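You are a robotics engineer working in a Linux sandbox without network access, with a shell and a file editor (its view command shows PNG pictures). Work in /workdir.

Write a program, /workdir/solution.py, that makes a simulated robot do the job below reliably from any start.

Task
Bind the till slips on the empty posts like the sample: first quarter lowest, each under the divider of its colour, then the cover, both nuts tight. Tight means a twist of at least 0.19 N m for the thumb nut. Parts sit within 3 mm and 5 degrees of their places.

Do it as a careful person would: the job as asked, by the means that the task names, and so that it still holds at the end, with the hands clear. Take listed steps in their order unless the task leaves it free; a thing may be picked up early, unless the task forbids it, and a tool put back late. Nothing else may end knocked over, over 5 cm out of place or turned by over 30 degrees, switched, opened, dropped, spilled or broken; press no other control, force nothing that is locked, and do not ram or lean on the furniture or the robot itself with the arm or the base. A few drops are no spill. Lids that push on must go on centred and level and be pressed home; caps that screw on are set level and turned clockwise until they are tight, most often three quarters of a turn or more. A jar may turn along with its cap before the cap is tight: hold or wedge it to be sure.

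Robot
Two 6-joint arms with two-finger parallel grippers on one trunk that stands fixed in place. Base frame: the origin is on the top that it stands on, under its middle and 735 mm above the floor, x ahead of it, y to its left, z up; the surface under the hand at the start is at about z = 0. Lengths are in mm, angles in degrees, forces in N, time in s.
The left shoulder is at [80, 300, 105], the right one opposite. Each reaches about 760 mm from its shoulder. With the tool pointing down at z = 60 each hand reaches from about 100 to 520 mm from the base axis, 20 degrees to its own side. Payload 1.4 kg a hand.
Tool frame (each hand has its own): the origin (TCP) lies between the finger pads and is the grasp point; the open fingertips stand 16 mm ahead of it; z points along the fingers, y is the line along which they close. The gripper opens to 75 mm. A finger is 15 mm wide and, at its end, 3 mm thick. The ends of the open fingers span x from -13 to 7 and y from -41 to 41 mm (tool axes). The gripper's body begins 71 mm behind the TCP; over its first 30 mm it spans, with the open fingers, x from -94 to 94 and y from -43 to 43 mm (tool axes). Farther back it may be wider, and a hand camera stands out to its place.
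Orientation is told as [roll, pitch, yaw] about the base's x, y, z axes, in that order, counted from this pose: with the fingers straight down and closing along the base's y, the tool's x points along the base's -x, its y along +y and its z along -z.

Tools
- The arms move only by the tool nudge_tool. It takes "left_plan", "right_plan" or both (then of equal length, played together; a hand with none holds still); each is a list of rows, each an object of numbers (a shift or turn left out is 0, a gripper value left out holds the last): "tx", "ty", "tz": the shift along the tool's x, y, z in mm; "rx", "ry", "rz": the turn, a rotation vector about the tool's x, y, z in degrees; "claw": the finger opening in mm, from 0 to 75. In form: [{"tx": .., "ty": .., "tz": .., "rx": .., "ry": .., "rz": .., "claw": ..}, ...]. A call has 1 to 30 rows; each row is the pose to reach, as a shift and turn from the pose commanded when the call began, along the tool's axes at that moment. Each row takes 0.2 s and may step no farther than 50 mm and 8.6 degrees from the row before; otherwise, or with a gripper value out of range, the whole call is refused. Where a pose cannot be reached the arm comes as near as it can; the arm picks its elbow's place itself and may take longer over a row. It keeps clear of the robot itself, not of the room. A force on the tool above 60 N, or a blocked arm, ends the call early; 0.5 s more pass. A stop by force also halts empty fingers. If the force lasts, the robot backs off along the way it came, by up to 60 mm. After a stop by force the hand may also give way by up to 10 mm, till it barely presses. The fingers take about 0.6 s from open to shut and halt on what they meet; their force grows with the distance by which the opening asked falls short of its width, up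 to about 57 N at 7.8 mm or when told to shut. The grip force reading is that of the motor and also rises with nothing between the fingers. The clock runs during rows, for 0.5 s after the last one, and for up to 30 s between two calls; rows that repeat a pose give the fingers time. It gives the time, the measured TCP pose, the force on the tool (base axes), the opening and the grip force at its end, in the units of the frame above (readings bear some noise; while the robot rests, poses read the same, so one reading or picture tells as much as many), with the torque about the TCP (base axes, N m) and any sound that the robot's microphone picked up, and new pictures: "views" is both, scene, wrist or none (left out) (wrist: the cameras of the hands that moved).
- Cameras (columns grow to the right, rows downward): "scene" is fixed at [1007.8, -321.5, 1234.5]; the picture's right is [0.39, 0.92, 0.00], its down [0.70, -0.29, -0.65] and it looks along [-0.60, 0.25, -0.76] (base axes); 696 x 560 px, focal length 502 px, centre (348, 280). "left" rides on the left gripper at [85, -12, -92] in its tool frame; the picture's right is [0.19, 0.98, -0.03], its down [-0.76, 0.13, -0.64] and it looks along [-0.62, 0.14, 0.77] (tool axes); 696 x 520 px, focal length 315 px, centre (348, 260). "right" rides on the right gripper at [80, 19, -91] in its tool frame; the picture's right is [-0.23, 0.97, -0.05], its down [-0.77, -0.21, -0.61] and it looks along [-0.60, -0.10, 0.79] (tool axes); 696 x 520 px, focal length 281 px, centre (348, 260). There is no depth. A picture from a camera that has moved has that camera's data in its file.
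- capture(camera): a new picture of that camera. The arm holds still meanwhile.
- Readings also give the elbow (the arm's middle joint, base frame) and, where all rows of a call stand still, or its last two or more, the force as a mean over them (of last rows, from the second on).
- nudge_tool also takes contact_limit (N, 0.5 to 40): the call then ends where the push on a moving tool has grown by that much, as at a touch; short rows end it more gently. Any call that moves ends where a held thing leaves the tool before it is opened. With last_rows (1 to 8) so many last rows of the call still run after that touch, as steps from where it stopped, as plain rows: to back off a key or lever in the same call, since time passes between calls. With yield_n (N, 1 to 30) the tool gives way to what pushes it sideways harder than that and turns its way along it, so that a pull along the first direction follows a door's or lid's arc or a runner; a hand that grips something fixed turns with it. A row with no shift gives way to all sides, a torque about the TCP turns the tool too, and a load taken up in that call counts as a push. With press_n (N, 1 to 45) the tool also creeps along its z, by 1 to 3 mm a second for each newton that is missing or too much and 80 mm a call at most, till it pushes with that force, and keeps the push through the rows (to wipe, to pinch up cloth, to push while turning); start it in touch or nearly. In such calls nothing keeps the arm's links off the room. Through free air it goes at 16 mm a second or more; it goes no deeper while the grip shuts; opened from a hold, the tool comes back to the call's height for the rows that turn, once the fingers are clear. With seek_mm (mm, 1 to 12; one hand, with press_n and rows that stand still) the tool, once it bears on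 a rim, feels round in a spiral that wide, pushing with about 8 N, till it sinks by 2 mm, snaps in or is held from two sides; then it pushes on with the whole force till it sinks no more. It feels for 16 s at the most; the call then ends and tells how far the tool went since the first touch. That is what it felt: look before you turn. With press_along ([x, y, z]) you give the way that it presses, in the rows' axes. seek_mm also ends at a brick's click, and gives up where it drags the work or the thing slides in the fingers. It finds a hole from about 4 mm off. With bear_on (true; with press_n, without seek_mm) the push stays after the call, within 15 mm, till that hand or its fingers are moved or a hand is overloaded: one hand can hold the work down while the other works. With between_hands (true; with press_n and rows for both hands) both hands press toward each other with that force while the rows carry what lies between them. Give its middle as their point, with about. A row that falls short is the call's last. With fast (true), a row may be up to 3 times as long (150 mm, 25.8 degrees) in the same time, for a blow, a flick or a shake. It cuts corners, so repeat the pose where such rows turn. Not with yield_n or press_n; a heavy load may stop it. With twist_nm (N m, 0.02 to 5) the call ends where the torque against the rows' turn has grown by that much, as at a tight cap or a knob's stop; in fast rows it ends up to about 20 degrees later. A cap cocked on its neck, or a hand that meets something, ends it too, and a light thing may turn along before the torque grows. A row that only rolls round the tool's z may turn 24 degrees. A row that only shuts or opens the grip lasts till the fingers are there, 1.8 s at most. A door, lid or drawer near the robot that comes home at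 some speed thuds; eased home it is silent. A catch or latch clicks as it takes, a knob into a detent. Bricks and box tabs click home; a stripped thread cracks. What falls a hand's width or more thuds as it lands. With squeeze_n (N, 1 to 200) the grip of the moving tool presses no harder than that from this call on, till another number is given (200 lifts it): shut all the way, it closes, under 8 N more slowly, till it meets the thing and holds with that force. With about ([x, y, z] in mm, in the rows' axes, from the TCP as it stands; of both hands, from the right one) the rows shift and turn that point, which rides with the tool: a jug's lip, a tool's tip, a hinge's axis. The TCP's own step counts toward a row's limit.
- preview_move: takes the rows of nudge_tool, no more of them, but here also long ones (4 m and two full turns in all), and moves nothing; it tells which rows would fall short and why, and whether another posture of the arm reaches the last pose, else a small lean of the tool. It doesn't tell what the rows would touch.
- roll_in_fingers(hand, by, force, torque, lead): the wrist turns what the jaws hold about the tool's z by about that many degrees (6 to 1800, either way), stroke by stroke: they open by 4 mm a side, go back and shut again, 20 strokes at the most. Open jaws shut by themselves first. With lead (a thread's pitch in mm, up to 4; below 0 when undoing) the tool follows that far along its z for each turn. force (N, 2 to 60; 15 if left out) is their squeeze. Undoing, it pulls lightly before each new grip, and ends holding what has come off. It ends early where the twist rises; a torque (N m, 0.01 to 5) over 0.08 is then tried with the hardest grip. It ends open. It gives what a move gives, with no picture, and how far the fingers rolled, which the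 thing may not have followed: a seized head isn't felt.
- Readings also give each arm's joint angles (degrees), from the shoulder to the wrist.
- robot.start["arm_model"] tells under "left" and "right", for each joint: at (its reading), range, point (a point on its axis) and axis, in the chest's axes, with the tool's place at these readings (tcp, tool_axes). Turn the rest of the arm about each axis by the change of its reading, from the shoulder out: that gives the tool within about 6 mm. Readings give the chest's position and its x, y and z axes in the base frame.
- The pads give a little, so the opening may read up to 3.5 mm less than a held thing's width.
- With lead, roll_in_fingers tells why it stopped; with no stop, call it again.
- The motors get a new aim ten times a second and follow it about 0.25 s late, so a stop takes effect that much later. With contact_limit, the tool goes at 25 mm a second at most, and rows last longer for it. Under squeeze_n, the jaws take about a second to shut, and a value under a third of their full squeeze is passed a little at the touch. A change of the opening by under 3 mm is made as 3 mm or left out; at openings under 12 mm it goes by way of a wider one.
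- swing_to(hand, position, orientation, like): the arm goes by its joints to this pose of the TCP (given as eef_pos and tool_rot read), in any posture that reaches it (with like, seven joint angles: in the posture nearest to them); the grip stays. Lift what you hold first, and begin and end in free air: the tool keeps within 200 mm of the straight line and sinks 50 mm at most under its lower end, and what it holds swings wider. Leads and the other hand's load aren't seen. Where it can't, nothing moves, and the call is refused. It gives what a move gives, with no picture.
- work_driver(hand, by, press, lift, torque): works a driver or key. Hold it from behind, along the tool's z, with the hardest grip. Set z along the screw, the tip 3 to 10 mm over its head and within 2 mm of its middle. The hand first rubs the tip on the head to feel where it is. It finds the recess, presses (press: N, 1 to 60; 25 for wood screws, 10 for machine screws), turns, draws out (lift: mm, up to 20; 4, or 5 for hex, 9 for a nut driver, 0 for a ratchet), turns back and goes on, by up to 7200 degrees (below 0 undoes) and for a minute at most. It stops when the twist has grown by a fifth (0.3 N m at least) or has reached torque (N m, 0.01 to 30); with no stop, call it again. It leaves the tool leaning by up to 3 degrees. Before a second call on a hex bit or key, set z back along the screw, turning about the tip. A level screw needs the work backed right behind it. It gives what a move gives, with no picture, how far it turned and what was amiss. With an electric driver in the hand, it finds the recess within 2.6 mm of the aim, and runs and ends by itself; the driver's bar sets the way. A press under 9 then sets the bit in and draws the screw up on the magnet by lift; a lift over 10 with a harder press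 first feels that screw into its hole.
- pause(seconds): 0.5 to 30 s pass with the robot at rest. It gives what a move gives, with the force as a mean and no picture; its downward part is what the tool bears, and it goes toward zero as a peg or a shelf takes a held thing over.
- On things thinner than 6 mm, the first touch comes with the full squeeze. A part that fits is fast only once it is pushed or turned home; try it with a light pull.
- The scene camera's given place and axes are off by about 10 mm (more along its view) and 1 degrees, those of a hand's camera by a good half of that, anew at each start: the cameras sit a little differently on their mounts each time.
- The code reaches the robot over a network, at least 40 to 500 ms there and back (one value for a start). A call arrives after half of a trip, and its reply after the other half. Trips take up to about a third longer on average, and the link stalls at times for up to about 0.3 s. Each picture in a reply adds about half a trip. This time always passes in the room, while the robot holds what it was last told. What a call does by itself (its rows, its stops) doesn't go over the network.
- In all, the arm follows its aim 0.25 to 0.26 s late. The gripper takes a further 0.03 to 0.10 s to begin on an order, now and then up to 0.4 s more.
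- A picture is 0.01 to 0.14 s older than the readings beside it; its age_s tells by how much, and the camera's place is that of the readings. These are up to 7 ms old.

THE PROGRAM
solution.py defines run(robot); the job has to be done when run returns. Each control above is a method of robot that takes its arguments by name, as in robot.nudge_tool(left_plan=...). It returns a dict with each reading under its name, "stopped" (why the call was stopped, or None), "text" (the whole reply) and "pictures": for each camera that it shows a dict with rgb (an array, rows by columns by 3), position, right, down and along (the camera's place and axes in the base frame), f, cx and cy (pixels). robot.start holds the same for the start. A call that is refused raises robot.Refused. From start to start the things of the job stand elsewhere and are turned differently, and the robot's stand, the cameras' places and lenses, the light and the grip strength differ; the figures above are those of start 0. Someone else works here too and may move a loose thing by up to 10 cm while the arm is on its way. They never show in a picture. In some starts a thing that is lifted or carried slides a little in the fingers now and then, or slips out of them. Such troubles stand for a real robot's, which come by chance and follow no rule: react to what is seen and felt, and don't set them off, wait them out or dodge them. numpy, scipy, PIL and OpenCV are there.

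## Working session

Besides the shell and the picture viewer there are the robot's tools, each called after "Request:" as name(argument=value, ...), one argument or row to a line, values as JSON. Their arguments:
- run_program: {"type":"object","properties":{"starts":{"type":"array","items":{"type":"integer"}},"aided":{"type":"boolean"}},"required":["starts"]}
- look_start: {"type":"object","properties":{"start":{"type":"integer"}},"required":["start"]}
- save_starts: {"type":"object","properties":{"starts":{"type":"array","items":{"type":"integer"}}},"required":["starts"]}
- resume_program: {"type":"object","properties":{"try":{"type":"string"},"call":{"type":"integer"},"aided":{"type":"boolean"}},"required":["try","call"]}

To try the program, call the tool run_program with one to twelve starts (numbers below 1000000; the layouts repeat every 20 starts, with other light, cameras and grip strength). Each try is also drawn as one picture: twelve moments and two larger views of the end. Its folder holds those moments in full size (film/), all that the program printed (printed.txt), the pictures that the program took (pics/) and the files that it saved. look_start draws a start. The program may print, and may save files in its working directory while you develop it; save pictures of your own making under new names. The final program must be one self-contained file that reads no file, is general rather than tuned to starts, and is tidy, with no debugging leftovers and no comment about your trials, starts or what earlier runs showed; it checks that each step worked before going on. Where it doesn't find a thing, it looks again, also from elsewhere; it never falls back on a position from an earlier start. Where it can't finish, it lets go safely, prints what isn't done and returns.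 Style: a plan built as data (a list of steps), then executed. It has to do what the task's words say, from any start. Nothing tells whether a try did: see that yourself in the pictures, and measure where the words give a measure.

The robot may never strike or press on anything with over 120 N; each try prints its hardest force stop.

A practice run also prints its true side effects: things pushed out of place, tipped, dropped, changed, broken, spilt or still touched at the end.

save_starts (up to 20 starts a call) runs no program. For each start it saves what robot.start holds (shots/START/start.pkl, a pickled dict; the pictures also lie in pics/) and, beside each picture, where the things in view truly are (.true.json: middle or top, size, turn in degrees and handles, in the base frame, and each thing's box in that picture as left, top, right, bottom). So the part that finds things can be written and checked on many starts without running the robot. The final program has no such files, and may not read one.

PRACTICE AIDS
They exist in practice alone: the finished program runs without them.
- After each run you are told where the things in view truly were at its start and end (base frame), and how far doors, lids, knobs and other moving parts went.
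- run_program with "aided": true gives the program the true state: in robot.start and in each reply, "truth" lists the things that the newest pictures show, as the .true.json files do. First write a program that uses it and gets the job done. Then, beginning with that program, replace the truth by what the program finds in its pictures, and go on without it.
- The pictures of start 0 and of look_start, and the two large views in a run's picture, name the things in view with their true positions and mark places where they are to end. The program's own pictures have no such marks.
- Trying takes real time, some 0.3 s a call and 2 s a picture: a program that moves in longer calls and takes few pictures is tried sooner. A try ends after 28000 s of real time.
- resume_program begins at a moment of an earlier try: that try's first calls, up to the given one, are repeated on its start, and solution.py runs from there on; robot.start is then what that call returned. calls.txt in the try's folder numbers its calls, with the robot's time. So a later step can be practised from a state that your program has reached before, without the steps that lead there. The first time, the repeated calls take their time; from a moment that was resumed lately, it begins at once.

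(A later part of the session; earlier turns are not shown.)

View /workdir/v/b.png

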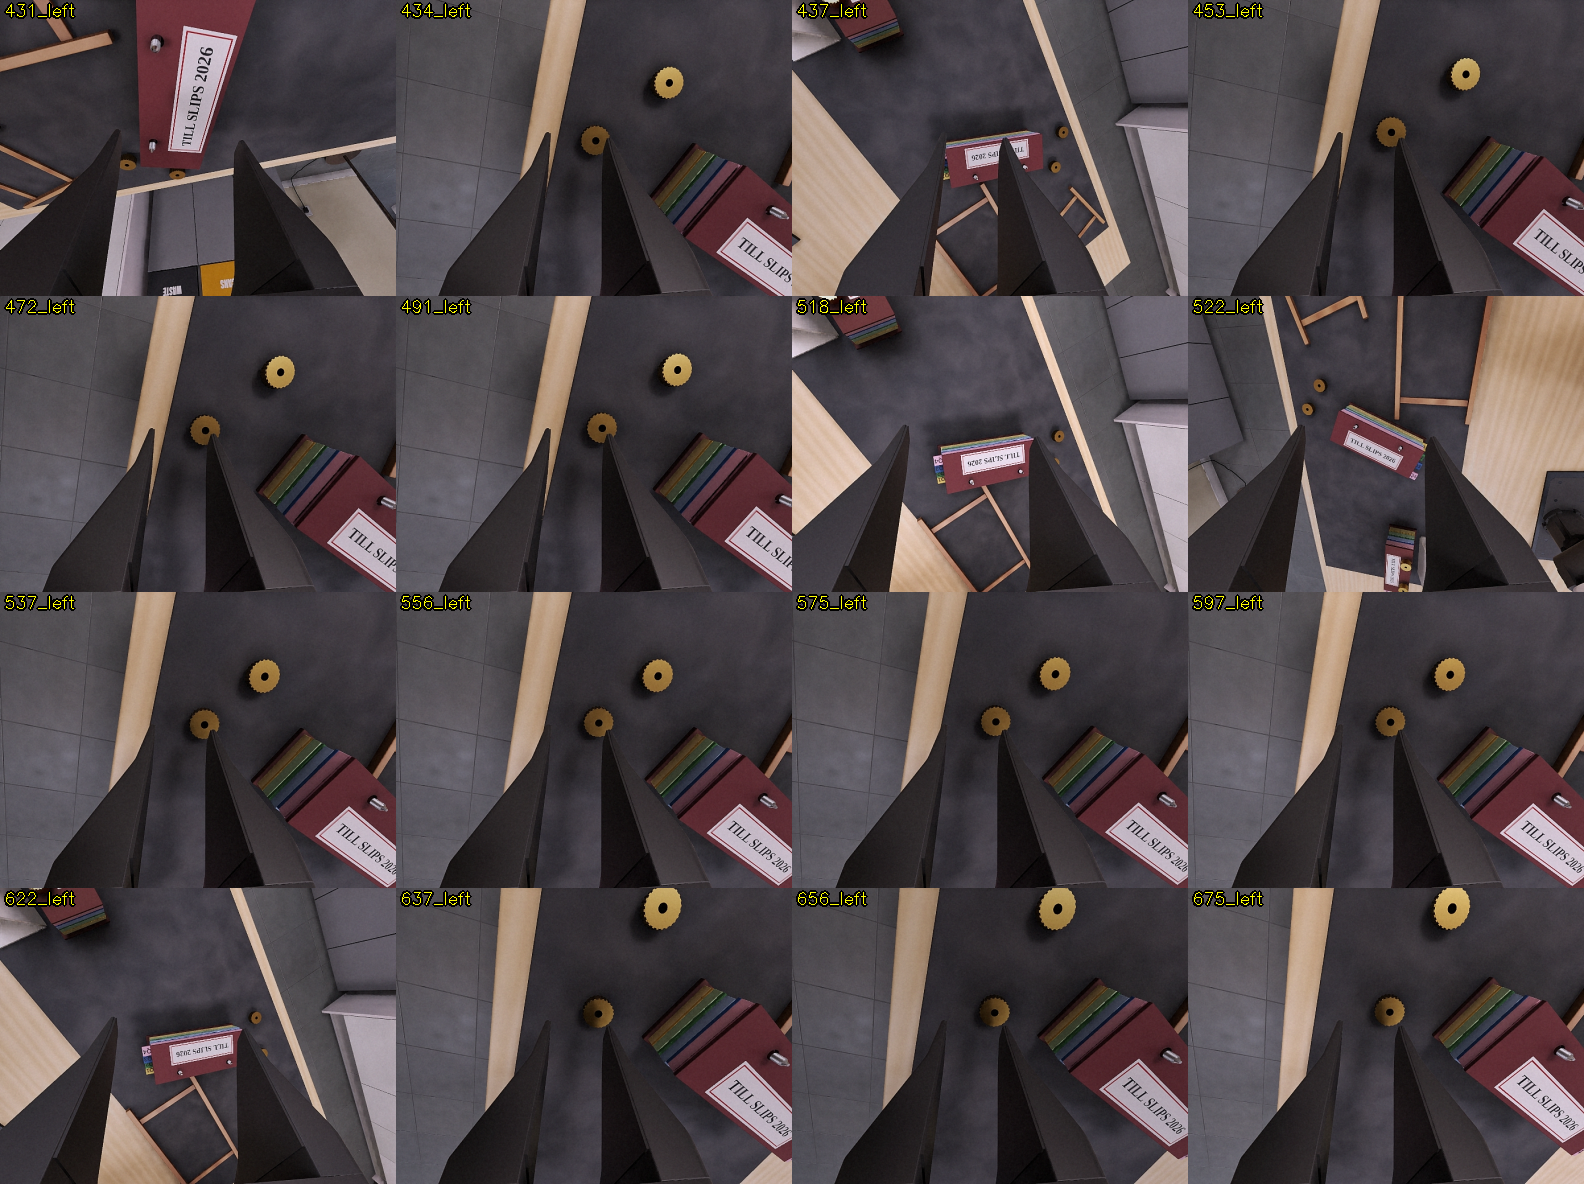

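View /workdir/v/a.png

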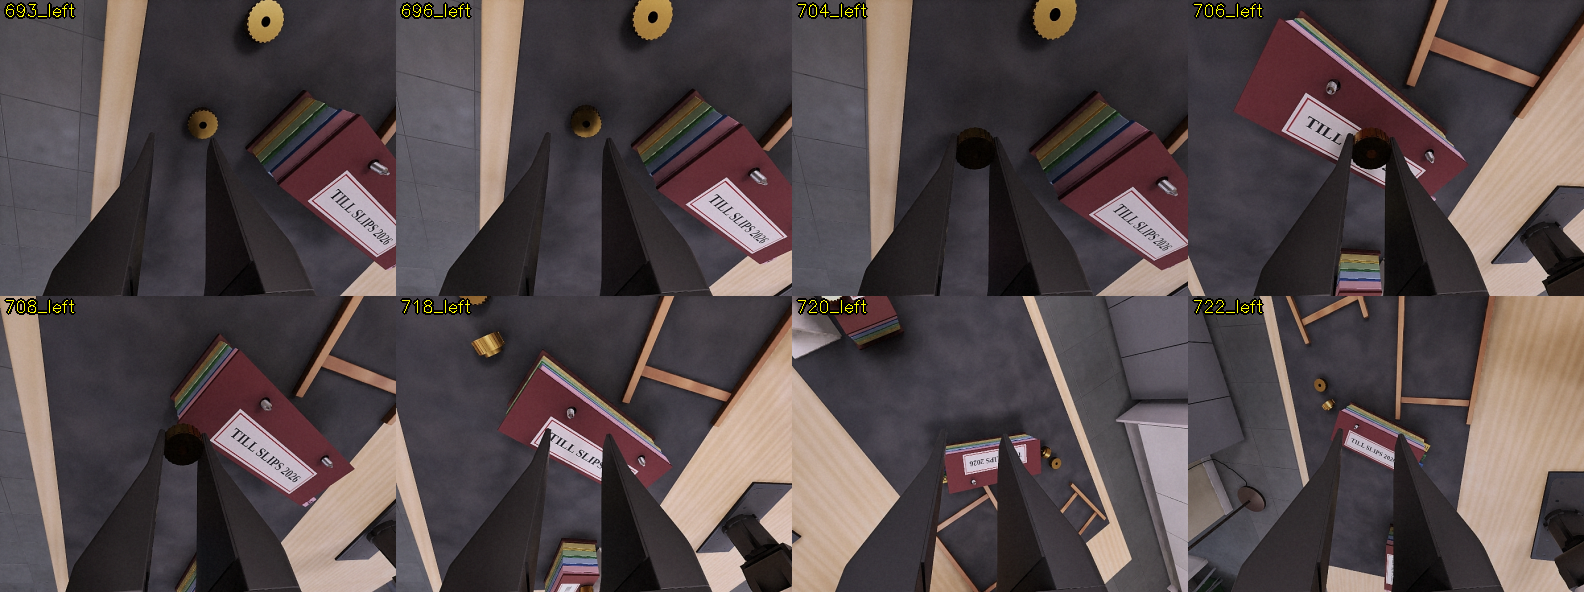

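```bash
cd /workdir; cat src/30_arm.py; cat dev/x0.py; cat dev/build.sh
```

```text
# ---------------------------------------------------------------- the arms

ROW_KEYS = ("tx", "ty", "tz", "rx", "ry", "rz")
OPEN = 75.0
RAISED = np.array([0, 5, 75, 80, 90, 0.0])
PARKED = np.array([-45, -30, 100, 80, 90, 0.0])
SURVEY = np.array([[37, 3, 88, 83, 120, -98], [2, -13, 117, 73, 138, -109], [-21, 19, 74, 83, 123, -107],
                   [-10, 10, 96, 81, 131, -70], [6, -13, 98, 80, 76, 59], [-41, 12, 68, 84, 61, 109],
                   [-43, 13, 92, 79, 40, 103], [34, 9, 70, 81, 81, 105], [16, 32, 69, 81, 49, 84],
                   [10, 12, 89, 82, 38, 26.0]])
TREMBLE = np.outer(np.linspace(0.3, 0, 10) * (-1) ** np.arange(10), [1, 1, -1, -1, 1, 1])
LIFT_STEP = 5

# The hand as balls (x, y, z, radius) in the tool frame; a finger's y counts from its inner face.
FINGERTIP = 16.0
FINGER_BALLS = np.array([[4, 1.5, 14.5, 1.5], [-1, 1.5, 14.5, 1.5], [-5.5, 1.5, 14.5, 1.5], [3, 3, 8, 3], [-6.5, 3, 8, 3],
                         [1, 5, -2, 6], [-8, 5, -2, 6], [-1, 7, -14, 9], [-10, 7, -14, 9], [-4, 10, -30, 13],
                         [-16, 10, -30, 13], [-8, 14, -52, 18], [-34, 14, -54, 18]])
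BODY_BALLS = np.vstack([grid([-72, -42, -12], [-42, -14, 14, 42], [-86], [26]),
                        [[35, 0, -104, 28], [76, -12, -98, 28], [76, 12, -98, 28], [-44, 0, -130, 50]]])
LINK_RADIUS = 48.0


def balls_at(frames, balls):
    points = apply(frames, balls[:, :3])
    return np.concatenate([points, np.broadcast_to(balls[:, 3:], points.shape[:-1] + (1,))], -1)


class Arm:
    """One arm. Its poses are true ones: the calibrated errors are taken out of the readings."""

    def __init__(self, robot, hand):
        self.robot, self.hand = robot, hand
        self.errors, self.drift, self.joints = np.zeros(len(ERROR_SIZES)), 0.0, None
        self.load, self.grip = None, None                    # the part in the fingers, and the tool's pose on it
        self.read(robot.start)
        self.mount = inv(forward(hand, self.joints)) @ Shot.stated_pose(robot.start["pictures"][hand])
        self.lose_aim()

    def read(self, reply):
        axes = Rotation.from_euler("xyz", reply[self.hand + "_tool_rot"], degrees=True).as_matrix()
        joints = inverse(self.hand, pose(axes, reply[self.hand + "_eef_pos"]) @ TOOL_DOWN)
        if np.isnan(joints).any():
            raise Trouble(f"the {self.hand} arm is stretched out")
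        if self.joints is not None:
            self.drift = float(np.clip(self.drift + (joints[0] - self.joints[0]) / BASE_PLAY, -1, 1))
        self.joints, self.opening, self.reply = joints, reply[self.hand + "_grip_width"], reply
        if self.load:
            self.load.pose = self.tool @ inv(self.grip)
        return reply

    def lose_aim(self):
        """Rows count from the commanded pose. Where that is not known, the reading has to stand in for it."""
        self.aim, self.aim_unsure = forward(self.hand, self.joints), True

    @property
    def tool(self):
        return tool_pose(self.hand, self.errors, self.joints - BASE_PLAY * self.drift * (np.arange(6) == 0))

    @property
    def aimed(self):
        return inverse(self.hand, self.aim)

    @property
    def holding(self):
        return bool(self.load) and -6 < self.opening - self.load.size[1] < 2.5

    @property
    def twist(self):
        """The torque that works against a clockwise turn, in N m."""
        return self.reply[self.hand + "_ft_torque"][2]

    def near(self, joints, distance, angle):
        miss = six_of(inv(forward(self.hand, joints)) @ forward(self.hand, self.joints))
        return norm(miss[:3]) < distance and norm(miss[3:]) < angle

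    def joints_for(self, tool):
        """The joint readings at which the tool truly has this pose."""
        bent = inverse(self.hand, inv(arm_seat(self.hand, self.errors)) @ tool) - self.errors[:6]
        known = np.nan_to_num(bent)
        return bent - sag(known - sag(known))

    def balls(self, joints, opening):
        """The room that hand and links take up at these joint readings."""
        hand = [(FINGER_BALLS + [0, opening / 2, 0, 0]) * [1, side, 1, 1] for side in (-1, 1)] + [BODY_BALLS]
        points = apply(arm_seat(self.hand, self.errors) @ MIRROR[self.hand], chain(joints + self.errors[:6])[1])
        links = np.stack([points[..., k, :] * (1 - share) + points[..., k + 1, :] * share for k, shares in
                          ((1, (0.6, 0.8, 1)), (2, (0.2, 0.4, 0.6, 0.8, 1)), (3, (1,))) for share in shares], -2)
        return np.concatenate([balls_at(tool_pose(self.hand, self.errors, joints), np.vstack(hand)),
                               np.insert(links, 3, LINK_RADIUS, -1)], -2)

    def column(self, joints):
        """Joint readings that lift the hand step by step: straight up while the joints have room, then by the shoulder."""
        heights, tool = np.arange(0, 205, LIFT_STEP), tool_pose(self.hand, self.errors, joints)
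        straight = np.vstack([joints, self.joints_for(shift(z=heights[1:]) @ tool)])
        last = np.logical_and.accumulate((joint_room(straight[1:]) > 3) & (straight[1:, 2] > STRETCHED)).sum()
        path = straight[np.minimum(np.arange(len(heights)), last)]
        lever = max(norm((tool - arm_foot(self.hand))[:2, 3]), 200)
        path[:, 1] -= np.degrees(np.maximum(heights - heights[last], 0) / lever)
        return path

    def play(self, path, claw=None, **options):
        """Plays joint readings as rows. Tells whether the robot stopped on the way."""
        aims, stopped = forward(self.hand, path), None
        while len(aims) and not stopped:
            sixes = six_of(inv(self.aim) @ aims[:30])
            rows = [dict(zip(ROW_KEYS, map(float, six)), **({} if claw is None else {"claw": float(claw)})) for six in sixes]
            reply = self.read(self.robot.nudge_tool(**{self.hand + "_plan": rows}, **options))
            stopped = reply["stopped"] or "out of reach" in reply["text"]
            self.aim, aims = aims[:30][-1], aims[30:]
            remark(self, len(rows))   #DEV
        if stopped:
            self.lose_aim()
        if self.load and not self.holding:
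            raise Trouble(f"the {self.load.name} is not between the fingers")
        return stopped

    def follow(self, path, stride=35.0, **options):
        """Goes on from the aim through joint readings, in rows of at most that many mm."""
        path = np.vstack([np.linspace(last, goal, int(norm(goal - last)) + 2) for last, goal in zip([self.aimed, *path], path)])
        tools = forward(self.hand, path)
        steps = six_of(inv(tools[:-1]) @ tools[1:])
        rows = np.r_[0, np.cumsum(np.maximum(norm(steps[:, :3], axis=1) / stride, norm(steps[:, 3:], axis=1) / 7.5))]
        marks = np.linspace(0, rows[-1], int(rows[-1]) + 2)[1:]
        return self.play(np.stack([np.interp(marks, rows, angles) for angles in path.T], 1), **options)

    def line(self, goal, stride=15.0, **options):
        """Moves the tool straight from where it was last sent to a pose."""
        start = tool_pose(self.hand, self.errors, self.aimed)
        path = self.joints_for(start @ motion(six_of(inv(start) @ goal) * np.linspace(0, 1, 12)[:, None]))
        if joint_room(path).min() < -1:
            raise Trouble(f"the {self.hand} arm does not reach there")
        return self.follow(path, stride, **options)

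    def rise(self, height):
        return self.follow(self.column(self.aimed)[:int(height / LIFT_STEP) + 1], 12)

    def lower(self, goal, stride=5.0, push=4.0, **options):
        """Goes down to a pose and pushes a little where it falls short. Gives how far above it the tool stays."""
        stopped, beyond = self.line(goal, stride, **options), 0.0
        while not stopped and beyond < push and (self.tool - goal)[2, 3] > 0.7:
            beyond = min(beyond + (self.tool - goal)[2, 3], push)
            stopped = self.line(shift(z=-beyond) @ goal, 1.0)
        return (self.tool - goal)[2, 3]

    def settle(self):
        """Trembles, so that the joints' friction does not hold the arm off its aim."""
        goal = self.aimed
        for _ in range(3):
            self.play(goal + TREMBLE)
            say("    settle", six_of(inv(self.aim) @ forward(self.hand, self.joints)), self.aim_unsure)   #DEV
            if not self.aim_unsure and self.near(goal, 3, 0.8):
                return
            self.aim, self.aim_unsure = forward(self.hand, self.joints), False
            self.follow([goal], 10)

    def claw(self, opening):
        self.play(self.aimed[None], claw=opening)

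    def take(self, part):
        self.claw(0)
        self.load, self.grip, part.held = part, inv(part.pose) @ self.tool, True
        if not self.holding:
            raise Trouble(f"the fingers did not close on the {part.name}")

    def let_go(self, opening=OPEN):
        if self.load:
            self.load.held = False
        self.load = self.grip = None
        self.claw(opening)

    def shot(self):
        self.play([self.aimed] * 2, views="wrist")
        return Shot(self.hand, self.reply["pictures"][self.hand], self.mount, self.opening, self.drift, self.errors)



import pickle,os,hashlib,time,traceback,copy,builtins
np.set_printoptions(precision=1,suppress=True,linewidth=200,floatmode='fixed')
LOG=[];G=dict(calls=0,truth={},fails=0)
def say(*a):
    with open('log.txt','a') as f: builtins.print(*a,file=f)
def print(*a): say('#',*a,f"(call {G['calls']})");G['fails']+=1;G['last']=' '.join(map(str,a))
def tilt_of(m): return np.degrees(np.arccos(np.clip(m[...,2,2],-1,1)))
def sh(s): return dict(s.__dict__,rgb=cv2.imencode('.png',s.rgb)[1],clear=np.packbits(s.clear))
def note(tag,part,x,*a):
    if isinstance(x,Match):
        sides=np.abs(part.outline()[:,4])>.7;d=a[1]
        say(f"{len(LOG):3d} {tag} {part.name}",six_of(inv(a[2] if len(a)>2 else part.pose)@x.pose),f"sh {x.share(sides):.2f} {x.share(~sides):.2f} n {x.seen.sum():.0f} dt {norm(x.tint-part.tint):.2f}",'' if x.firm(part) else 'NO')
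        LOG.append(0);pickle.dump(dict(tag=tag,part=dict(part.__dict__),match=x.__dict__,shots=[sh(s) for s in a[0]],parts=[dict(p.__dict__) for p in d.parts],stack=[p.name for p in d.stack],palette=d.palette),open(f'n{len(LOG)-1:03d}.pkl','wb'))
    elif isinstance(x,Leg): say(f"    leg {part.name} {x.arm.hand} off {apply(x.grip,[[0,0,16]])[0,0]:.0f} lean {np.degrees(np.arcsin(x.grip[2,0])):.0f} roll {np.degrees(np.arcsin(x.grip[2,1])):.0f} last {x.last} cost {x.cost:.1f} at",part.pose[:3,3],f"call {G['calls']}")
    else: say(f"    {tag} short {a[0]:.1f} at",six_of(inv(a[1])@x.tool)[:3],*[v[:3] for v in a[2:]],'F',x.reply[x.hand+'_ft_force'])
def save(job,f):
    d=job.desk;pickle.dump(([{k:v for k,v in a.__dict__.items() if k in('errors','mount','aim','aim_unsure','drift')} for a in job.arms],[p.__dict__ for p in d.parts],d.palette,d.neutral,[p.name for p in d.stack],G['survey']),open(f,'wb'))
def restore(job,f):
    d=job.desk;arms,parts,d.palette,d.neutral,st,G['survey']=pickle.load(open(f,'rb'));g,views=pickle.load(open(G['survey'],'rb'))
    for p,v in zip(d.parts+job.arms,parts+arms): p.__dict__.update(v)
    d.ground=TopView.__new__(TopView);d.ground.__dict__=g;d.stack=[p for n in st for p in d.parts if p.name==n]
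    for h,q,v in views:
        s=Shot.__new__(Shot);s.__dict__=v;s.rgb=cv2.imdecode(v['rgb'],1);s.clear=np.unpackbits(v['clear'])[:s.rgb[...,0].size].reshape(s.rgb.shape[:2])>0;job.views.append((job.arms[HANDS.index(h)],q,s))
def remark(a,n):
    G['calls']+=1
    odd=[l for l in a.reply['text'].split('\n') if l and not l.startswith(('time_s','left_','right_','chest ')) and 'joints allow' not in l and '.png' not in l and 'mean' not in l[:40] and 'torque grew' not in l]
    miss=six_of(inv(a.aim)@forward(a.hand,a.joints))
    if odd or (norm(miss[:3])>9 and not (a.load and a.load.kind=='nut')): say('    !',a.hand,a.reply['time_s'],'call',G['calls'],n,miss,a.joints,a.opening,' | '.join(odd)[:400])
    if a.reply.get('truth'): G['truth'][G['calls']]=a.reply['truth']
def turned(a,nut,tag):
    N=[x for x in a.reply.get('truth') or [] if x['name']=='thumb nut' and norm(x['centre'][:2]-nut.pose[:2,3])<25];B=[x['yaw'] for x in a.reply.get('truth') or [] if x['name']=='file cover']
    say('   ',tag,a.twist,'lag %.1f'%(inverse(a.hand,a.aim)-a.joints)[5],'hand %.1f'%yaw_of(a.tool),'nut',[x['yaw'] for x in N],'file',B,'F',a.reply[a.hand+'_ft_force'],bool(a.reply['stopped']),'call',G['calls'])
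def verdict(robot):
    r=robot.nudge_tool(left_plan=[{}],views='scene');T=r.get('truth');out=f"t={r['time_s']:.0f} troubles {G['fails']-1}"
    if not T: return out
    by={x['name']:x for x in T};b=by['file back'];F=shift(*b['centre'])@turn(z=b['yaw']);bad=[];z=-99
    for n in [f'{c} {k}' for c in QUARTERS for k in('slip bundle','divider')]+['file cover']:
        if n not in by: bad.append(n+'?');continue
        x,y,h=apply(inv(F),[by[n]['centre']])[0];x-=6.5*('divider' in n)
        if np.hypot(x,y)>3 or abs((by[n]['yaw']-b['yaw']+180)%360-180)>4 or not(z==-99 or 1<h-z<8): bad.append(n)
        z=h
    N=[apply(inv(F),[x['centre']])[0]-[0,0,z] for x in T if x['name']=='thumb nut']
    return out+f" bad {bad} nuts {np.round(N).astype(int).tolist()}"
_carry=carry_out
def carry_out(job,step):
    if step.title=='find the parts':
        try: return _carry(job,step)
        finally:
            G['survey']=os.path.abspath('survey.pkl');pickle.dump((job.desk.ground and job.desk.ground.__dict__,[(a.hand,q,sh(s)) for a,q,s in job.views]),open('survey.pkl','wb'))
            for p in job.desk.parts:
                if p.pose is not None: say('   ',p.name,p.pose[:3,3],yaw_of(p.pose).round(),tilt_of(p.pose).round(1),round(p.scale,3))
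    if step.title.startswith(SKIP): return True
    say('##',step.title,'call',G['calls']);save(job,f"state{G['calls']}.pkl");return _carry(job,step)
_run=run
def run(robot):
    if robot.start.get('truth'): G['truth'][0]=robot.start['truth']
    try:
        if RESUME:
            folder,call,title=RESUME;G['calls']=call+1
            robot.start.update(robot.nudge_tool(left_plan=[{}],right_plan=[{}],views='wrist'))
            job=Job(robot);restore(job,f'/workdir/runs/{folder}/state{call}.pkl');plan=make_plan(job)
            ok=all(carry_out(job,s) for s in plan[[s.title for s in plan].index(title):]);print('done' if ok else 'not done')
        else: _run(robot)
    except Exception: say(traceback.format_exc());G['last']='CRASH '+traceback.format_exc()[-200:]
    v=G['last'][:60+150*('CRASH' in G['last'])]+' | '+verdict(robot);say('VERDICT',v);builtins.print(v);pickle.dump(G['truth'],open('truth.pkl','wb'))
RESUME=None;SKIP=()
#!/bin/bash
cd /workdir; cat src/*.py > dev/sol.py
if [ "$1" = final ]; then python3 - <<'P'
import glob
parts=['\n'.join(l for l in open(f).read().split('\n') if '#DEV' not in l).strip('\n') for f in sorted(glob.glob('/workdir/src/*.py'))]
open('/workdir/solution.py','w').write('\n\n\n'.join(parts)+'\n')
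P
elif [ -n "$1" ]; then cat dev/sol.py "$@" > solution.py; fi
```

```bash
cd /workdir; cat src/10_geometry.py; cat src/20_calibration.py
```

```text
"""Binds four bundles of till slips, their dividers and the cover on the posts of a file back and tightens both nuts.

The hands first photograph the desk from several sides; these pictures calibrate the arms and show where things lie.
Then a list of steps is worked off, each of them guided and checked by the hand cameras.
Lengths are in mm and angles in degrees; a pose is a 4 x 4 matrix.
"""
from dataclasses import dataclass, replace
from itertools import cycle, islice, permutations, product

import cv2
import numpy as np
from scipy import ndimage
from scipy.spatial.transform import Rotation

HANDS = ("left", "right")
inv = np.linalg.inv
norm = np.linalg.norm


class Trouble(Exception):
    """A step did not work out."""


# ---------------------------------------------------------------- geometry

def pose(axes, position):
    matrix = np.zeros(np.broadcast_shapes(np.shape(axes)[:-2], np.shape(position)[:-1]) + (4, 4))
    matrix[..., :3, :3], matrix[..., :3, 3], matrix[..., 3, 3] = axes, position, 1
    return matrix


def rotation(vector):
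    vector = np.asarray(vector, float)
    return Rotation.from_rotvec(vector.reshape(-1, 3), degrees=True).as_matrix().reshape(vector.shape + (3,))


def motion(six):
    """The pose that shifts by the first three numbers and turns by the rotation vector in the last three."""
    six = np.asarray(six, float)
    return pose(rotation(six[..., 3:]), six[..., :3])


def six_of(matrix):
    vector = Rotation.from_matrix(matrix[..., :3, :3].reshape(-1, 3, 3)).as_rotvec(degrees=True)
    return np.concatenate([matrix[..., :3, 3], vector.reshape(matrix.shape[:-2] + (3,))], -1)


def shift(x=0.0, y=0.0, z=0.0):
    return pose(np.eye(3), np.stack(np.broadcast_arrays(x, y, z), -1))


def turn(x=0.0, y=0.0, z=0.0):
    return pose(rotation(np.stack(np.broadcast_arrays(x, y, z), -1)), np.zeros(3))


def apply(matrix, points):
    """Points (n, 3) moved by one pose or by each of several."""
    return np.asarray(points, float) @ np.swapaxes(matrix[..., :3, :3], -1, -2) + matrix[..., None, :3, 3]


def unit(vectors):
    return vectors / np.maximum(norm(vectors, axis=-1, keepdims=True), 1e-9)


def yaw_of(matrix):
    return np.degrees(np.arctan2(matrix[..., 1, 0], matrix[..., 0, 0]))


def upright(matrix):
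    return pose(turn(z=yaw_of(matrix))[..., :3, :3], matrix[..., :3, 3])


def bell(offsets):
    return np.exp(-np.sum(offsets ** 2, -1) / 2)


def grid(*axes):
    """All combinations of the given values, one per row."""
    return np.stack(np.meshgrid(*axes, indexing="ij"), -1).reshape(-1, len(axes)).astype(float)


# ---------------------------------------------------------------- kinematics

# The left arm at the joint angles SQUARE, as robot.start["arm_model"] describes it; the right arm is its mirror image.
SQUARE = np.array([0, 0, 90, 90, 90, 0.0])
JOINT_POINTS = np.array([[60, 300, 105], [80, 300, 105], [80, 300, 369],
                         [325, 300, 429], [325, 300, 355], [325, 300, 355.0]])
JOINT_AXES = np.array([[0, 0, -1], [0, 1, 0], [0, 1, 0], [0, 1, 0], [1, 0, 0], [0, 0, 1.0]])
JOINT_LOW = np.array([-148, -88, 25, -88, 2, -118.0])         # the elbow stays short of straight
JOINT_HIGH = np.array([173, 118, 175, 87, 178, 118.0])
STRETCHED = 42.0                                             # below this elbow angle, the errors change quickly with it
TOOL_DOWN = np.diag([-1, 1, -1, 1.0])
TOOL_AT_SQUARE = shift(281, 300, 188.7) @ TOOL_DOWN
MIRROR = {"left": np.eye(4), "right": np.diag([1, -1, 1, 1.0])}
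HAND_MASS_CENTRE = [-35, 0, -110]
JOINT_SAG = np.array([0, 1.35, 0.4, 5.2, 7.6, 0]) / 1000     # unread bend per mm of the hand's lever
JOINT_STIFFNESS = np.radians([80, 80, 80, 10, 10, 10]) * 1000        # N mm for each degree off the aim
BASE_PLAY = 0.09                                             # unread lag of the first joint


def chain(joints):
    """The tool pose of the left arm, and the points and axes of its joints."""
    frame, points, axes = np.eye(4), [], []
    for k, (point, axis) in enumerate(zip(JOINT_POINTS, JOINT_AXES)):
        spin = rotation(axis * (joints[..., k, None] - SQUARE[k]))
        frame = frame @ pose(spin, point - spin @ point)
        points.append(frame[..., :3, :3] @ point + frame[..., :3, 3])
        axes.append(frame[..., :3, :3] @ axis)
    return frame @ TOOL_AT_SQUARE, np.stack(points, -2), np.stack(axes, -2)


def forward(hand, joints):
    return MIRROR[hand] @ chain(np.asarray(joints, float))[0] @ MIRROR[hand]


def levers(joints, spot):
    """The lever on each joint of a downward force at a spot of the hand."""
    tool, points, axes = chain(joints)
    return np.sum(np.cross(apply(tool, [spot]) - points, [0, 0, -1]) * axes, -1)


def sag(joints):
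    return JOINT_SAG * levers(joints, HAND_MASS_CENTRE)


def pressing(joints, force):
    """The aim at which the tool, held up at these joint angles, presses straight down with that many newtons."""
    return joints + force * levers(joints, [0, 0, 0]) / JOINT_STIFFNESS


def inverse(hand, tool):
    """Joint angles for tool poses; NaN where the arm is too short."""
    tool = MIRROR[hand] @ tool @ MIRROR[hand]
    wrist = apply(tool @ inv(TOOL_AT_SQUARE), JOINT_POINTS[5:])[..., 0, :] - JOINT_POINTS[0]
    heading = np.arctan2(wrist[..., 1], wrist[..., 0])
    cos, sin = np.cos(heading)[..., None], np.sin(heading)[..., None]
    outward = tool[..., 0, :3] * cos + tool[..., 1, :3] * sin
    sideways = tool[..., 1, :3] * cos - tool[..., 0, :3] * sin
    lean = np.arctan2(outward[..., 2], -tool[..., 2, 2])
    offset, upper, fore, short, _ = norm(np.diff(JOINT_POINTS, axis=0), axis=1)
    out = np.hypot(wrist[..., 0], wrist[..., 1]) - offset - short * np.sin(lean)
    up = wrist[..., 2] + short * np.cos(lean)
    with np.errstate(invalid="ignore"):
        bend = np.arccos((out ** 2 + up ** 2 - upper ** 2 - fore ** 2) / (2 * upper * fore))
    shoulder = np.arctan2(out, up) - np.arctan2(fore * np.sin(bend), upper + fore * np.cos(bend))
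    forearm = JOINT_POINTS[3] - JOINT_POINTS[2]
    elbow = bend - np.arctan2(forearm[0], forearm[2])
    return SQUARE + np.degrees(np.stack([-heading, shoulder, elbow, -lean - shoulder - elbow,
                                         np.arcsin(np.clip(sideways[..., 2], -1, 1)),
                                         np.arctan2(-sideways[..., 0], sideways[..., 1])], -1))


def joint_room(joints):
    """How far the nearest joint is from its end; negative where the pose is out of reach."""
    return np.nan_to_num(np.minimum(joints - JOINT_LOW, JOINT_HIGH - joints).min(-1), nan=-99.0)


# ---------------------------------------------------------------- pictures and calibration

# What is unknown about an arm, with its usual size: joint offsets, the camera's seat, the arm's seat on the desk.
ERROR_SIZES = np.array([1.5, 0.6, 0.6, 1.5, 1.5, 2] + [4, 4, 9, 0.4, 0.4, 0.25] + [2, 2, 2, 0.3, 0.3, 0.01])
POSE_NOISE = np.array([0.3, 0.3, 0.3, 0.06, 0.06, 0.06])
DESK = np.array([[70, -620], [700, 780.0]])                  # the area in which things are looked for

FINGER = np.array([[5.5, 0, 16], [5.5, 3, 16], [-7, 0, 16], [-7, 3, 16], [-20, 18, -25], [6, 0, -61], [6, 27, -61],
                   [-52, 29, -60], [-56, 0, -60], [10, 0, -76], [6, 27, -76], [-56, 0, -76]])      # y counts from its inner face
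PALM = grid([-90, 0], [-60, 60], [-62, -100])


def tool_pose(hand, errors, joints):
    """Where the tool truly is when the joints read so."""
    joints = np.asarray(joints, float)
    return arm_seat(hand, errors) @ forward(hand, joints + errors[..., :6] + sag(joints))


def arm_foot(hand):
    return shift(*apply(MIRROR[hand], JOINT_POINTS[:1])[0])


def arm_seat(hand, errors):
    return arm_foot(hand) @ motion(errors[..., 12:]) @ inv(arm_foot(hand))


def reseated(hand, errors, change):
    """The same errors for a base frame in which everything is moved by the change."""
    return np.r_[errors[:12], six_of(inv(arm_foot(hand)) @ change @ arm_seat(hand, errors) @ arm_foot(hand))]


class Shot:
    """A picture of a hand camera with the readings that belong to it."""

    def __init__(self, hand, picture, mount, opening, drift, errors):
        self.hand, self.rgb, self.mount, self.opening = hand, np.ascontiguousarray(picture["rgb"]), mount, opening
        self.lens = np.array([[picture["f"], 0, picture["cx"] - 0.5], [0, picture["f"], picture["cy"] - 0.5], [0, 0, 1]])
        self.joints = inverse(hand, self.stated_pose(picture) @ inv(mount))
        self.joints[0] -= BASE_PLAY * drift
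        self.place(errors)

    @staticmethod
    def stated_pose(picture):
        axes = np.stack([picture["right"], picture["down"], picture["along"]], 1)
        return pose(Rotation.from_matrix(axes).as_matrix(), picture["position"])

    def camera_for(self, errors, noise):
        return tool_pose(self.hand, errors, self.joints) @ self.mount @ motion(errors[..., 6:12]) @ motion(noise)

    def place(self, errors, noise=np.zeros(6)):
        """Sets the true camera and tool poses, and the mask of what the hand itself leaves in view."""
        self.camera = self.camera_for(errors, noise)
        self.tool = self.camera @ inv(self.mount @ motion(errors[6:12]))
        fingers = [(FINGER + [0, self.opening / 2, 0]) * [1, side, 1] for side in (-1, 1)]
        self.clear = ~self.cover([apply(self.tool, solid) for solid in fingers + [PALM]], 4)

    def project(self, points):
        local = (np.asarray(points, float) - self.camera[:3, 3]) @ self.camera[:3, :3]
        return local[..., :2] / np.maximum(local[..., 2:], 5) * self.lens[0, 0] + self.lens[:2, 2]

    def rays(self, pixels):
        """Directions of pixels in the camera's own axes."""
        return unit(np.c_[(pixels - self.lens[:2, 2]) / self.lens[0, 0], np.ones(len(pixels))])

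    def cover(self, solids, margin):
        """Mask of the pixels on which convex solids appear."""
        mask = np.zeros(self.rgb.shape[:2], np.uint8)
        for solid in solids:
            cv2.fillConvexPoly(mask, cv2.convexHull(np.round(self.project(solid)).astype(np.int32)), 1)
        return cv2.dilate(mask, disc(margin)) > 0

    def shows(self, pixels, mask=None):
        mask = self.clear if mask is None else mask
        limit = np.array(mask.shape[::-1]) - 4
        kept = np.clip(np.round(pixels), 3, limit).astype(int)
        return (np.abs(kept - pixels).max(-1) < 1) & mask[kept[..., 1], kept[..., 0]]

    def top_view(self, plane, corner, step, shape, mask=None):
        """The picture redrawn on a plane (rows along its x, columns along its y), and how well each cell is seen."""
        cells = plane @ np.array([[0, step, corner[0]], [step, 0, corner[1]], [0, 0, 0], [0, 0, 1]])
        warp = self.lens @ inv(self.camera)[:3] @ cells
        size, flags = tuple(int(n) for n in shape[::-1]), cv2.INTER_LINEAR | cv2.WARP_INVERSE_MAP
        image = cv2.warpPerspective(self.rgb, warp, size, flags=flags)
        seen = cv2.warpPerspective((self.clear if mask is None else mask).astype(np.float32), warp, size, flags=flags)
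        rows, columns = np.ogrid[:size[1], :size[0]]
        eye = apply(inv(plane), self.camera[None, :3, 3])[0]
        far = (rows * step + corner[0] - eye[0]) ** 2 + (columns * step + corner[1] - eye[1]) ** 2 + eye[2] ** 2
        ahead = warp[2, 0] * columns + warp[2, 1] * rows + warp[2, 2] > 0
        return image, ((seen > 0.99) & ahead) * np.float32(eye[2] ** 2 / far)


def disc(radius):
    return cv2.getStructuringElement(cv2.MORPH_ELLIPSE, (2 * int(radius) + 1,) * 2)


def desk_features(shot, step=0.7):
    """SIFT features of the picture redrawn from above: places on the desk, descriptors and camera rays."""
    image, quality = shot.top_view(np.eye(4), DESK[0], step, (DESK[1] - DESK[0]) / step)
    mask = cv2.erode((quality > 0.2).astype(np.uint8), disc(4))
    left, top, width, height = cv2.boundingRect(mask)
    window = np.s_[top:top + height, left:left + width]
    grey = cv2.normalize(cv2.cvtColor(image[window], cv2.COLOR_RGB2GRAY), None, 0, 255, cv2.NORM_MINMAX)
    keys, descriptors = cv2.SIFT_create(1200, contrastThreshold=0.02).detectAndCompute(grey, mask[window])
    small = [k for k, key in enumerate(keys) if key.size * step < 10]
    if len(small) < 10:
        return None
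    places = (np.array([keys[k].pt for k in small]) + [left, top])[:, ::-1] * step + DESK[0]
    return places, descriptors[small], shot.rays(shot.project(np.c_[places, np.zeros(len(places))]))


def match_features(shots):
    """For every feature that two pictures share: the two pictures' numbers and the two rays."""
    features = [(k, found) for k, found in enumerate(map(desk_features, shots)) if found]
    numbers, rays = [], []
    for n, (i, first) in enumerate(features):
        for j, second in features[:n]:
            pairs = np.array([(a.queryIdx, a.trainIdx) for a, b in cv2.BFMatcher().knnMatch(first[1], second[1], k=2)
                              if a.distance < 0.78 * b.distance], int).reshape(-1, 2)
            pairs = pairs[norm(first[0][pairs[:, 0]] - second[0][pairs[:, 1]], axis=1) < 90]
            pairs = pairs[np.unique(np.round(second[0][pairs[:, 1]]), axis=0, return_index=True)[1]]
            if len(pairs) < 10:
                continue
            agree = cv2.estimateAffine2D(first[0][pairs[:, 0]], second[0][pairs[:, 1]], ransacReprojThreshold=7)[1]
            pairs = pairs[agree.ravel() > 0]
            if len(pairs) >= 10:
                numbers += [(i, j)] * len(pairs)
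                rays.append(np.stack([first[2][pairs[:, 0]], second[2][pairs[:, 1]]], 1))
    if len(numbers) < 300:
        raise Trouble("the pictures show too little to calibrate the arms")
    return np.array(numbers), np.concatenate(rays)


def ray_misses(cameras, rays):
    """For pairs of rays: by how many pixels they miss each other, and the height at which they meet."""
    ways, eyes = np.einsum("nkij,nkj->nki", cameras[..., :3, :3], rays), cameras[..., :3, 3]
    base = eyes[:, 1] - eyes[:, 0]
    miss = 310 * np.sum(base * np.cross(ways[:, 0], ways[:, 1]), 1) / norm(np.cross(base[:, None], ways), axis=(1, 2))
    slants = ways / ways[..., 2:]
    on_desk, parallax = eyes - slants * eyes[..., 2:], slants[:, 1] - slants[:, 0]
    height = np.sum((on_desk[:, 0] - on_desk[:, 1]) * parallax, 1) / (np.sum(parallax ** 2, 1) + 0.05)
    return np.stack([miss, height], 1)


def calibrate(shots):
    """The arms' errors that make the rays of shared features meet. Places the shots accordingly."""
    numbers, rays = match_features(shots)
    sizes = np.concatenate([ERROR_SIZES] * 2 + [POSE_NOISE] * len(shots))
    own = [np.r_[18 * HANDS.index(shot.hand) + np.arange(18), 36 + 6 * k + np.arange(6)] for k, shot in enumerate(shots)]
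    values, small = np.zeros(len(sizes)), 1e-3
    for tolerance in (30, 20, 10, 5, 3, 2, 1.5, 1, 1, 0.7, 0.7, 0.7):
        trials = [values[columns] + np.vstack([np.zeros(24), small * np.eye(24)]) for columns in own]
        cameras = np.array([shot.camera_for(trial[:, :18], trial[:, 18:]) for shot, trial in zip(shots, trials)])
        camera_slopes = six_of(inv(cameras[:, :1]) @ cameras[:, 1:]) / small
        pairs = cameras[:, 0][numbers]
        misses = ray_misses(pairs, rays)
        slopes = np.zeros((len(misses), 2, len(values)))
        for side in (0, 1):
            nudges = motion(small * np.eye(6)[:, None] * (np.arange(2) == side)[:, None])
            change = np.stack([ray_misses(pairs @ nudge, rays) - misses for nudge in nudges], -1) / small
            for k, columns in enumerate(own):
                rows = np.flatnonzero(numbers[:, side] == k)
                slopes[np.ix_(rows, [0, 1], columns)] += change[rows] @ camera_slopes[k].T
        scale = np.array([tolerance, 15 if tolerance > 4 else 1e4])
        weights = 1 / scale / np.sqrt(1 + (misses / scale) ** 2)
        system = (slopes * weights[..., None]).reshape(-1, len(values))
        values -= np.linalg.solve(system.T @ system + np.diag(sizes ** -2.0),
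                                  system.T @ (misses * weights).ravel() + values / sizes ** 2)
    if np.median(np.abs(misses[:, 0])) > 0.7:
        raise Trouble("the pictures do not agree on where the cameras are")
    errors = {hand: reseated(hand, row, shift(z=9 - np.median(misses[:, 1])))
              for hand, row in zip(HANDS, values[:36].reshape(2, 18))}
    for shot, columns in zip(shots, own):
        shot.place(errors[shot.hand], values[columns[18:]])
    return errors
```

```bash
cd /workdir; dev/build.sh dev/x0.py; df -h /workdir | tail -1
```

```text
/dev/vda        252G  9.4G   72G  12% /
```

Request:
run_program(
  starts=[63814,86056],
  aided=true,
)

```text
start 63814: the program ran to its end; ended at 1898 s after 828 calls; force stops 0; side effects: none; picture: runs/038_start63814/film.png
truly, at the start (base frame, mm): file back middle [408.0, 112.0, 35.0], turned 150.0 degrees; yellow slip bundle middle [412.0, 243.0, 5.0], turned -15.0 degrees; yellow divider middle [243.0, -30.0, 9.0], turned 145.0 degrees; green slip bundle middle [552.0, 549.0, 4.0], turned 165.0 degrees; green divider middle [485.0, -157.0, 13.0], turned -130.0 degrees; blue slip bundle middle [522.0, 408.0, 5.0], turned -76.0 degrees; blue divider middle [293.0, -155.0, 12.0], turned -52.0 degrees; pink slip bundle middle [571.0, 239.0, 5.0], turned 110.0 degrees; pink divider middle [304.0, -163.0, 8.0], turned -117.0 degrees; file cover middle [475.0, -116.0, 10.0], turned 166.0 degrees; thumb nut middle [501.0, -2.0, 7.0], turned 167.0 degrees; thumb nut middle [552.0, 49.0, 7.0], turned 87.0 degrees; finished slip file middle [390.0, 420.0, 37.0], turned 81.0 degrees; sample sign middle [313.0, 433.0, 53.0], turned 84.0 degrees; black desk pad middle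 [417.0, 150.0, -2.0], turned 84.0 degrees; wooden rest middle [467.0, -160.0, 4.0], turned 101.0 degrees
truly, at the end (base frame, mm): file back middle [413.0, 113.0, 35.0], turned 153.0 degrees; yellow slip bundle middle [412.0, 114.0, 11.0], turned 153.0 degrees; yellow divider middle [406.0, 117.0, 17.0], turned 153.0 degrees; green slip bundle middle [412.0, 113.0, 23.0], turned 153.0 degrees; green divider middle [406.0, 117.0, 29.0], turned 153.0 degrees; blue slip bundle middle [412.0, 113.0, 36.0], turned 153.0 degrees; blue divider middle [406.0, 117.0, 42.0], turned 153.0 degrees; pink slip bundle middle [412.0, 114.0, 48.0], turned 153.0 degrees; pink divider middle [406.0, 116.0, 54.0], turned 153.0 degrees; file cover middle [412.0, 114.0, 57.0], turned 153.0 degrees; thumb nut middle [441.0, 77.0, 66.0], turned 80.0 degrees; thumb nut middle [367.0, 115.0, 66.0], turned 23.0 degrees; sample sign middle [314.0, 433.0, 53.0], turned 84.0 degrees; finished slip file middle [390.0, 420.0, 37.0], turned 81.0 degrees
done: the slips are bound and both nuts are tight | t=1898 troubles 2 bad [] nuts [[-41, 19, 9], [42, 19, 9]]

start 86056: the program ran to its end; ended at 1508 s after 734 calls; force stops 0; side effects: none; picture: runs/038_start86056/film.png
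truly, at the start (base frame, mm): file back middle [310.0, 198.0, 36.0], turned 128.0 degrees; yellow slip bundle middle [378.0, 466.0, 5.0], turned -1.0 degrees; yellow divider middle [260.0, 50.0, 10.0], turned -175.0 degrees; green slip bundle middle [371.0, 606.0, 4.0], turned -71.0 degrees; green divider middle [441.0, -192.0, 2.0], turned 90.0 degrees; blue slip bundle middle [436.0, 74.0, 5.0], turned -179.0 degrees; blue divider middle [270.0, -47.0, 10.0], turned -174.0 degrees; pink slip bundle middle [391.0, 370.0, 5.0], turned 6.0 degrees; pink divider middle [194.0, -128.0, 8.0], turned 8.0 degrees; file cover middle [438.0, -21.0, 10.0], turned 7.0 degrees; thumb nut middle [447.0, 315.0, 7.0], turned 102.0 degrees; black desk pad middle [328.0, 204.0, -2.0], turned 97.0 degrees; finished slip file middle [248.0, 446.0, 38.0], turned 94.0 degrees; wooden rest middle [443.0, -67.0, 4.0], turned 97.0 degrees; wooden rest middle [276.0, -45.0, 4.0], turned 97.0 degrees
truly, at the end (base frame, mm): file back middle [303.0, 204.0, 36.0], turned 130.0 degrees; yellow slip bundle middle [303.0, 205.0, 11.0], turned 130.0 degrees; yellow divider middle [298.0, 209.0, 17.0], turned 130.0 degrees; green slip bundle middle [303.0, 204.0, 23.0], turned 130.0 degrees; green divider middle [298.0, 209.0, 30.0], turned 130.0 degrees; blue slip bundle middle [303.0, 204.0, 36.0], turned 130.0 degrees; blue divider middle [298.0, 210.0, 42.0], turned 130.0 degrees; pink slip bundle middle [302.0, 204.0, 49.0], turned 130.0 degrees; pink divider middle [299.0, 208.0, 55.0], turned 129.0 degrees; file cover middle [302.0, 204.0, 58.0], turned 131.0 degrees; thumb nut middle [261.0, 224.0, 66.0], turned 116.0 degrees; thumb nut middle [316.0, 159.0, 67.0], turned -45.0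 degrees; sample sign middle [177.0, 444.0, 50.0], turned 97.0 degrees; finished slip file middle [249.0, 447.0, 38.0], turned 94.0 degrees; black desk pad middle [329.0, 205.0, -2.0], turned 97.0 degrees; wooden rest middle [277.0, -44.0, 4.0], turned 97.0 degrees
done: the slips are bound and both nuts are tight | t=1508 troubles 2 bad [] nuts [[42, 19, 8], [-43, 19, 9]]
```

```bash
cd /workdir; grep -v settle runs/038_start63814/log.txt | head -16 | cut -c1-150; grep -n '^# ' runs/038_start*/log.txt; grep -v settle runs/038_start63814/log.txt | sed -n '/set the first nut/,/run the first/p' | cut -c1-150 | head -70
```

```text
    sample [411.7 412.9  60.2] 80.0 0.0 1.038
    back [422.1 104.8   5.5] 149.0 0.0 1.038
    yellow divider [260.2 -36.7   9.8] 144.0 5.1 1.038
    green divider [ 497.7 -161.0   12.6] -131.0 3.1 1.038
    blue divider [ 297.7 -153.4   13.4] -54.0 2.6 1.038
    pink divider [ 314.9 -161.4    9.1] -119.0 4.5 1.038
    yellow bundle [430.2 236.1   9.4] -17.0 0.1 1.038
    green bundle [576.5 538.4   9.1] 164.0 4.0 1.038
    blue bundle [543.4 398.6   9.7] -78.0 0.3 1.038
    pink bundle [588.8 228.2   9.4] 109.0 0.1 1.038
    cover [ 484.0 -125.1   10.2] 165.0 0.3 1.038
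    first nut [513.2 -11.4  12.3] -0.0 0.0 1.038
    second nut [564.8  38.2  13.1] 0.0 0.0 1.038
## bind the yellow bundle call 50
    leg yellow bundle left off 0 lean 0 roll 0 last False cost 4.5 at [430.2 236.1   9.4] call 50
  0 confirm yellow bundle [ 0.4 -0.2 -0.3  0.0 -0.0 -0.0] sh 1.00 1.00 n 56 dt 0.07 
runs/038_start63814/log.txt:108:# bind the blue bundle: the fingers do not get down beside the blue bundle (call 227)
runs/038_start63814/log.txt:224:# set the first nut on its post: the first nut does not sit on the file (call 462)
runs/038_start63814/log.txt:352:# done: the slips are bound and both nuts are tight (call 827)
runs/038_start86056/log.txt:122:# bind the green divider: the green divider does not go on the posts (call 238)
runs/038_start86056/log.txt:224:# set the first nut on its post: the first nut is not seen in the hand (call 431)
runs/038_start86056/log.txt:339:# done: the slips are bound and both nuts are tight (call 733)
## set the first nut on its post call 414
    leg first nut left off 0 lean 14 roll 0 last True cost 12.4 at [513.2 -11.4  12.3] call 414
 80 confirm first nut [ 1.2  1.1  0.5  0.0  0.0 -0.0] sh 0.12 0.17 n 28 dt 0.26 NO
 81 confirm first nut [-7.9  0.7 -1.0 -0.0 -0.0  0.0] sh 0.88 0.75 n 28 dt 0.26 
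    leg first nut left off 0 lean 14 roll 0 last True cost 14.4 at [505.3 -10.6  11.3] call 417
 82 confirm first nut [-0.7 -3.3 -0.4  0.0 -0.0  0.0] sh 0.50 0.55 n 27 dt 0.20 
    down short 0.5 at [-0.9 -1.3 -0.8] F [-1.7, 2.1, 0.2]
 83 held first nut [-1.5 -1.8  0.2  0.1  1.4 -0.0] sh 0.80 0.89 n 19 dt 0.34 
 84 held first nut [ 0.1  0.3  0.1  0.3 -0.1  0.0] sh 0.60 1.00 n 19 dt 0.29 
 85 held first nut [ 0.5  0.4  0.0  0.4 -0.2 -0.0] sh 0.90 1.00 n 19 dt 0.22 
 86 confirm cover [ 2.4  1.0  0.8 -0.0  0.0  0.1] sh 0.75 0.45 n 97 dt 0.05 
    peck short 4.2 at [-0.7 -0.7  3.7] [0.0 0.0 0.0] F [1.1, 0.1, -0.6]
    seat short 2.7 at [ 1.2 -1.2 -2.5] F [0.1, -0.4, 2.0]
 87 confirm cover [-0.9  0.4 -0.2  0.0 -0.0 -0.3] sh 0.75 0.71 n 35 dt 0.04 
 88 gap first nut [-0.9  0.7 -1.2  0.0  0.0  0.0] sh 0.31 0.17 n 28 dt 0.74 NO
 89 found first nut [ 51.1 -16.9 -70.4  -0.3   0.7 120.8] sh 0.92 0.96 n 112 dt 0.24 
# set the first nut on its post: the first nut does not sit on the file (call 462)
    leg first nut left off 0 lean 7 roll 0 last True cost 6.4 at [408.0  28.9   9.8] call 462
 90 confirm first nut [-1.4 -3.1 -0.2  0.0 -0.0  0.0] sh 0.25 0.33 n 28 dt 0.20 NO
 91 confirm first nut [-1.4 -3.3 -0.6  0.0 -0.0  0.0] sh 0.25 0.33 n 28 dt 0.19 NO
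 92 found first nut [-0.1 -0.2  3.7  0.3  0.3 -0.0] sh 0.97 0.98 n 124 dt 0.18 
    leg first nut left off 0 lean 7 roll 0 last True cost 4.4 at [407.9  28.6  13.6] call 479
 93 confirm first nut [-0.6 -1.5 -1.0  0.0 -0.0  0.0] sh 0.50 0.83 n 28 dt 0.27 
    down short 1.6 at [ 0.8  2.3 -1.6] F [-0.3, -0.6, 0.4]
 94 held first nut [ 2.0 -1.7  0.0  1.2  0.3  0.0] sh 0.92 1.00 n 20 dt 0.24 
 95 held first nut [-0.0  0.4 -0.1 -0.3 -1.2 -0.0] sh 0.92 1.00 n 19 dt 0.15 
 96 held first nut [-0.2 -0.3 -0.1  0.4 -0.4 -0.0] sh 0.83 1.00 n 19 dt 0.27 
 97 confirm cover [-0.2 -1.1 -1.0  0.0  0.0  0.1] sh 0.86 0.95 n 83 dt 0.05 
    peck short 1.7 at [-0.9 -0.4  6.3] [-0.0  0.0  0.0] F [0.5, -2.4, -0.6]
    seat short 0.2 at [-0.2 -0.2 -0.2] F [6.3, -3.9, 0.7]
 98 confirm cover [ 0.0  0.4 -0.4  0.0 -0.0 -0.2] sh 0.96 1.00 n 55 dt 0.03 
 99 gap first nut [-0.0  0.9  3.4 -0.0  0.0  0.0] sh 0.50 0.50 n 28 dt 0.21 
## run the first nut down call 502
```

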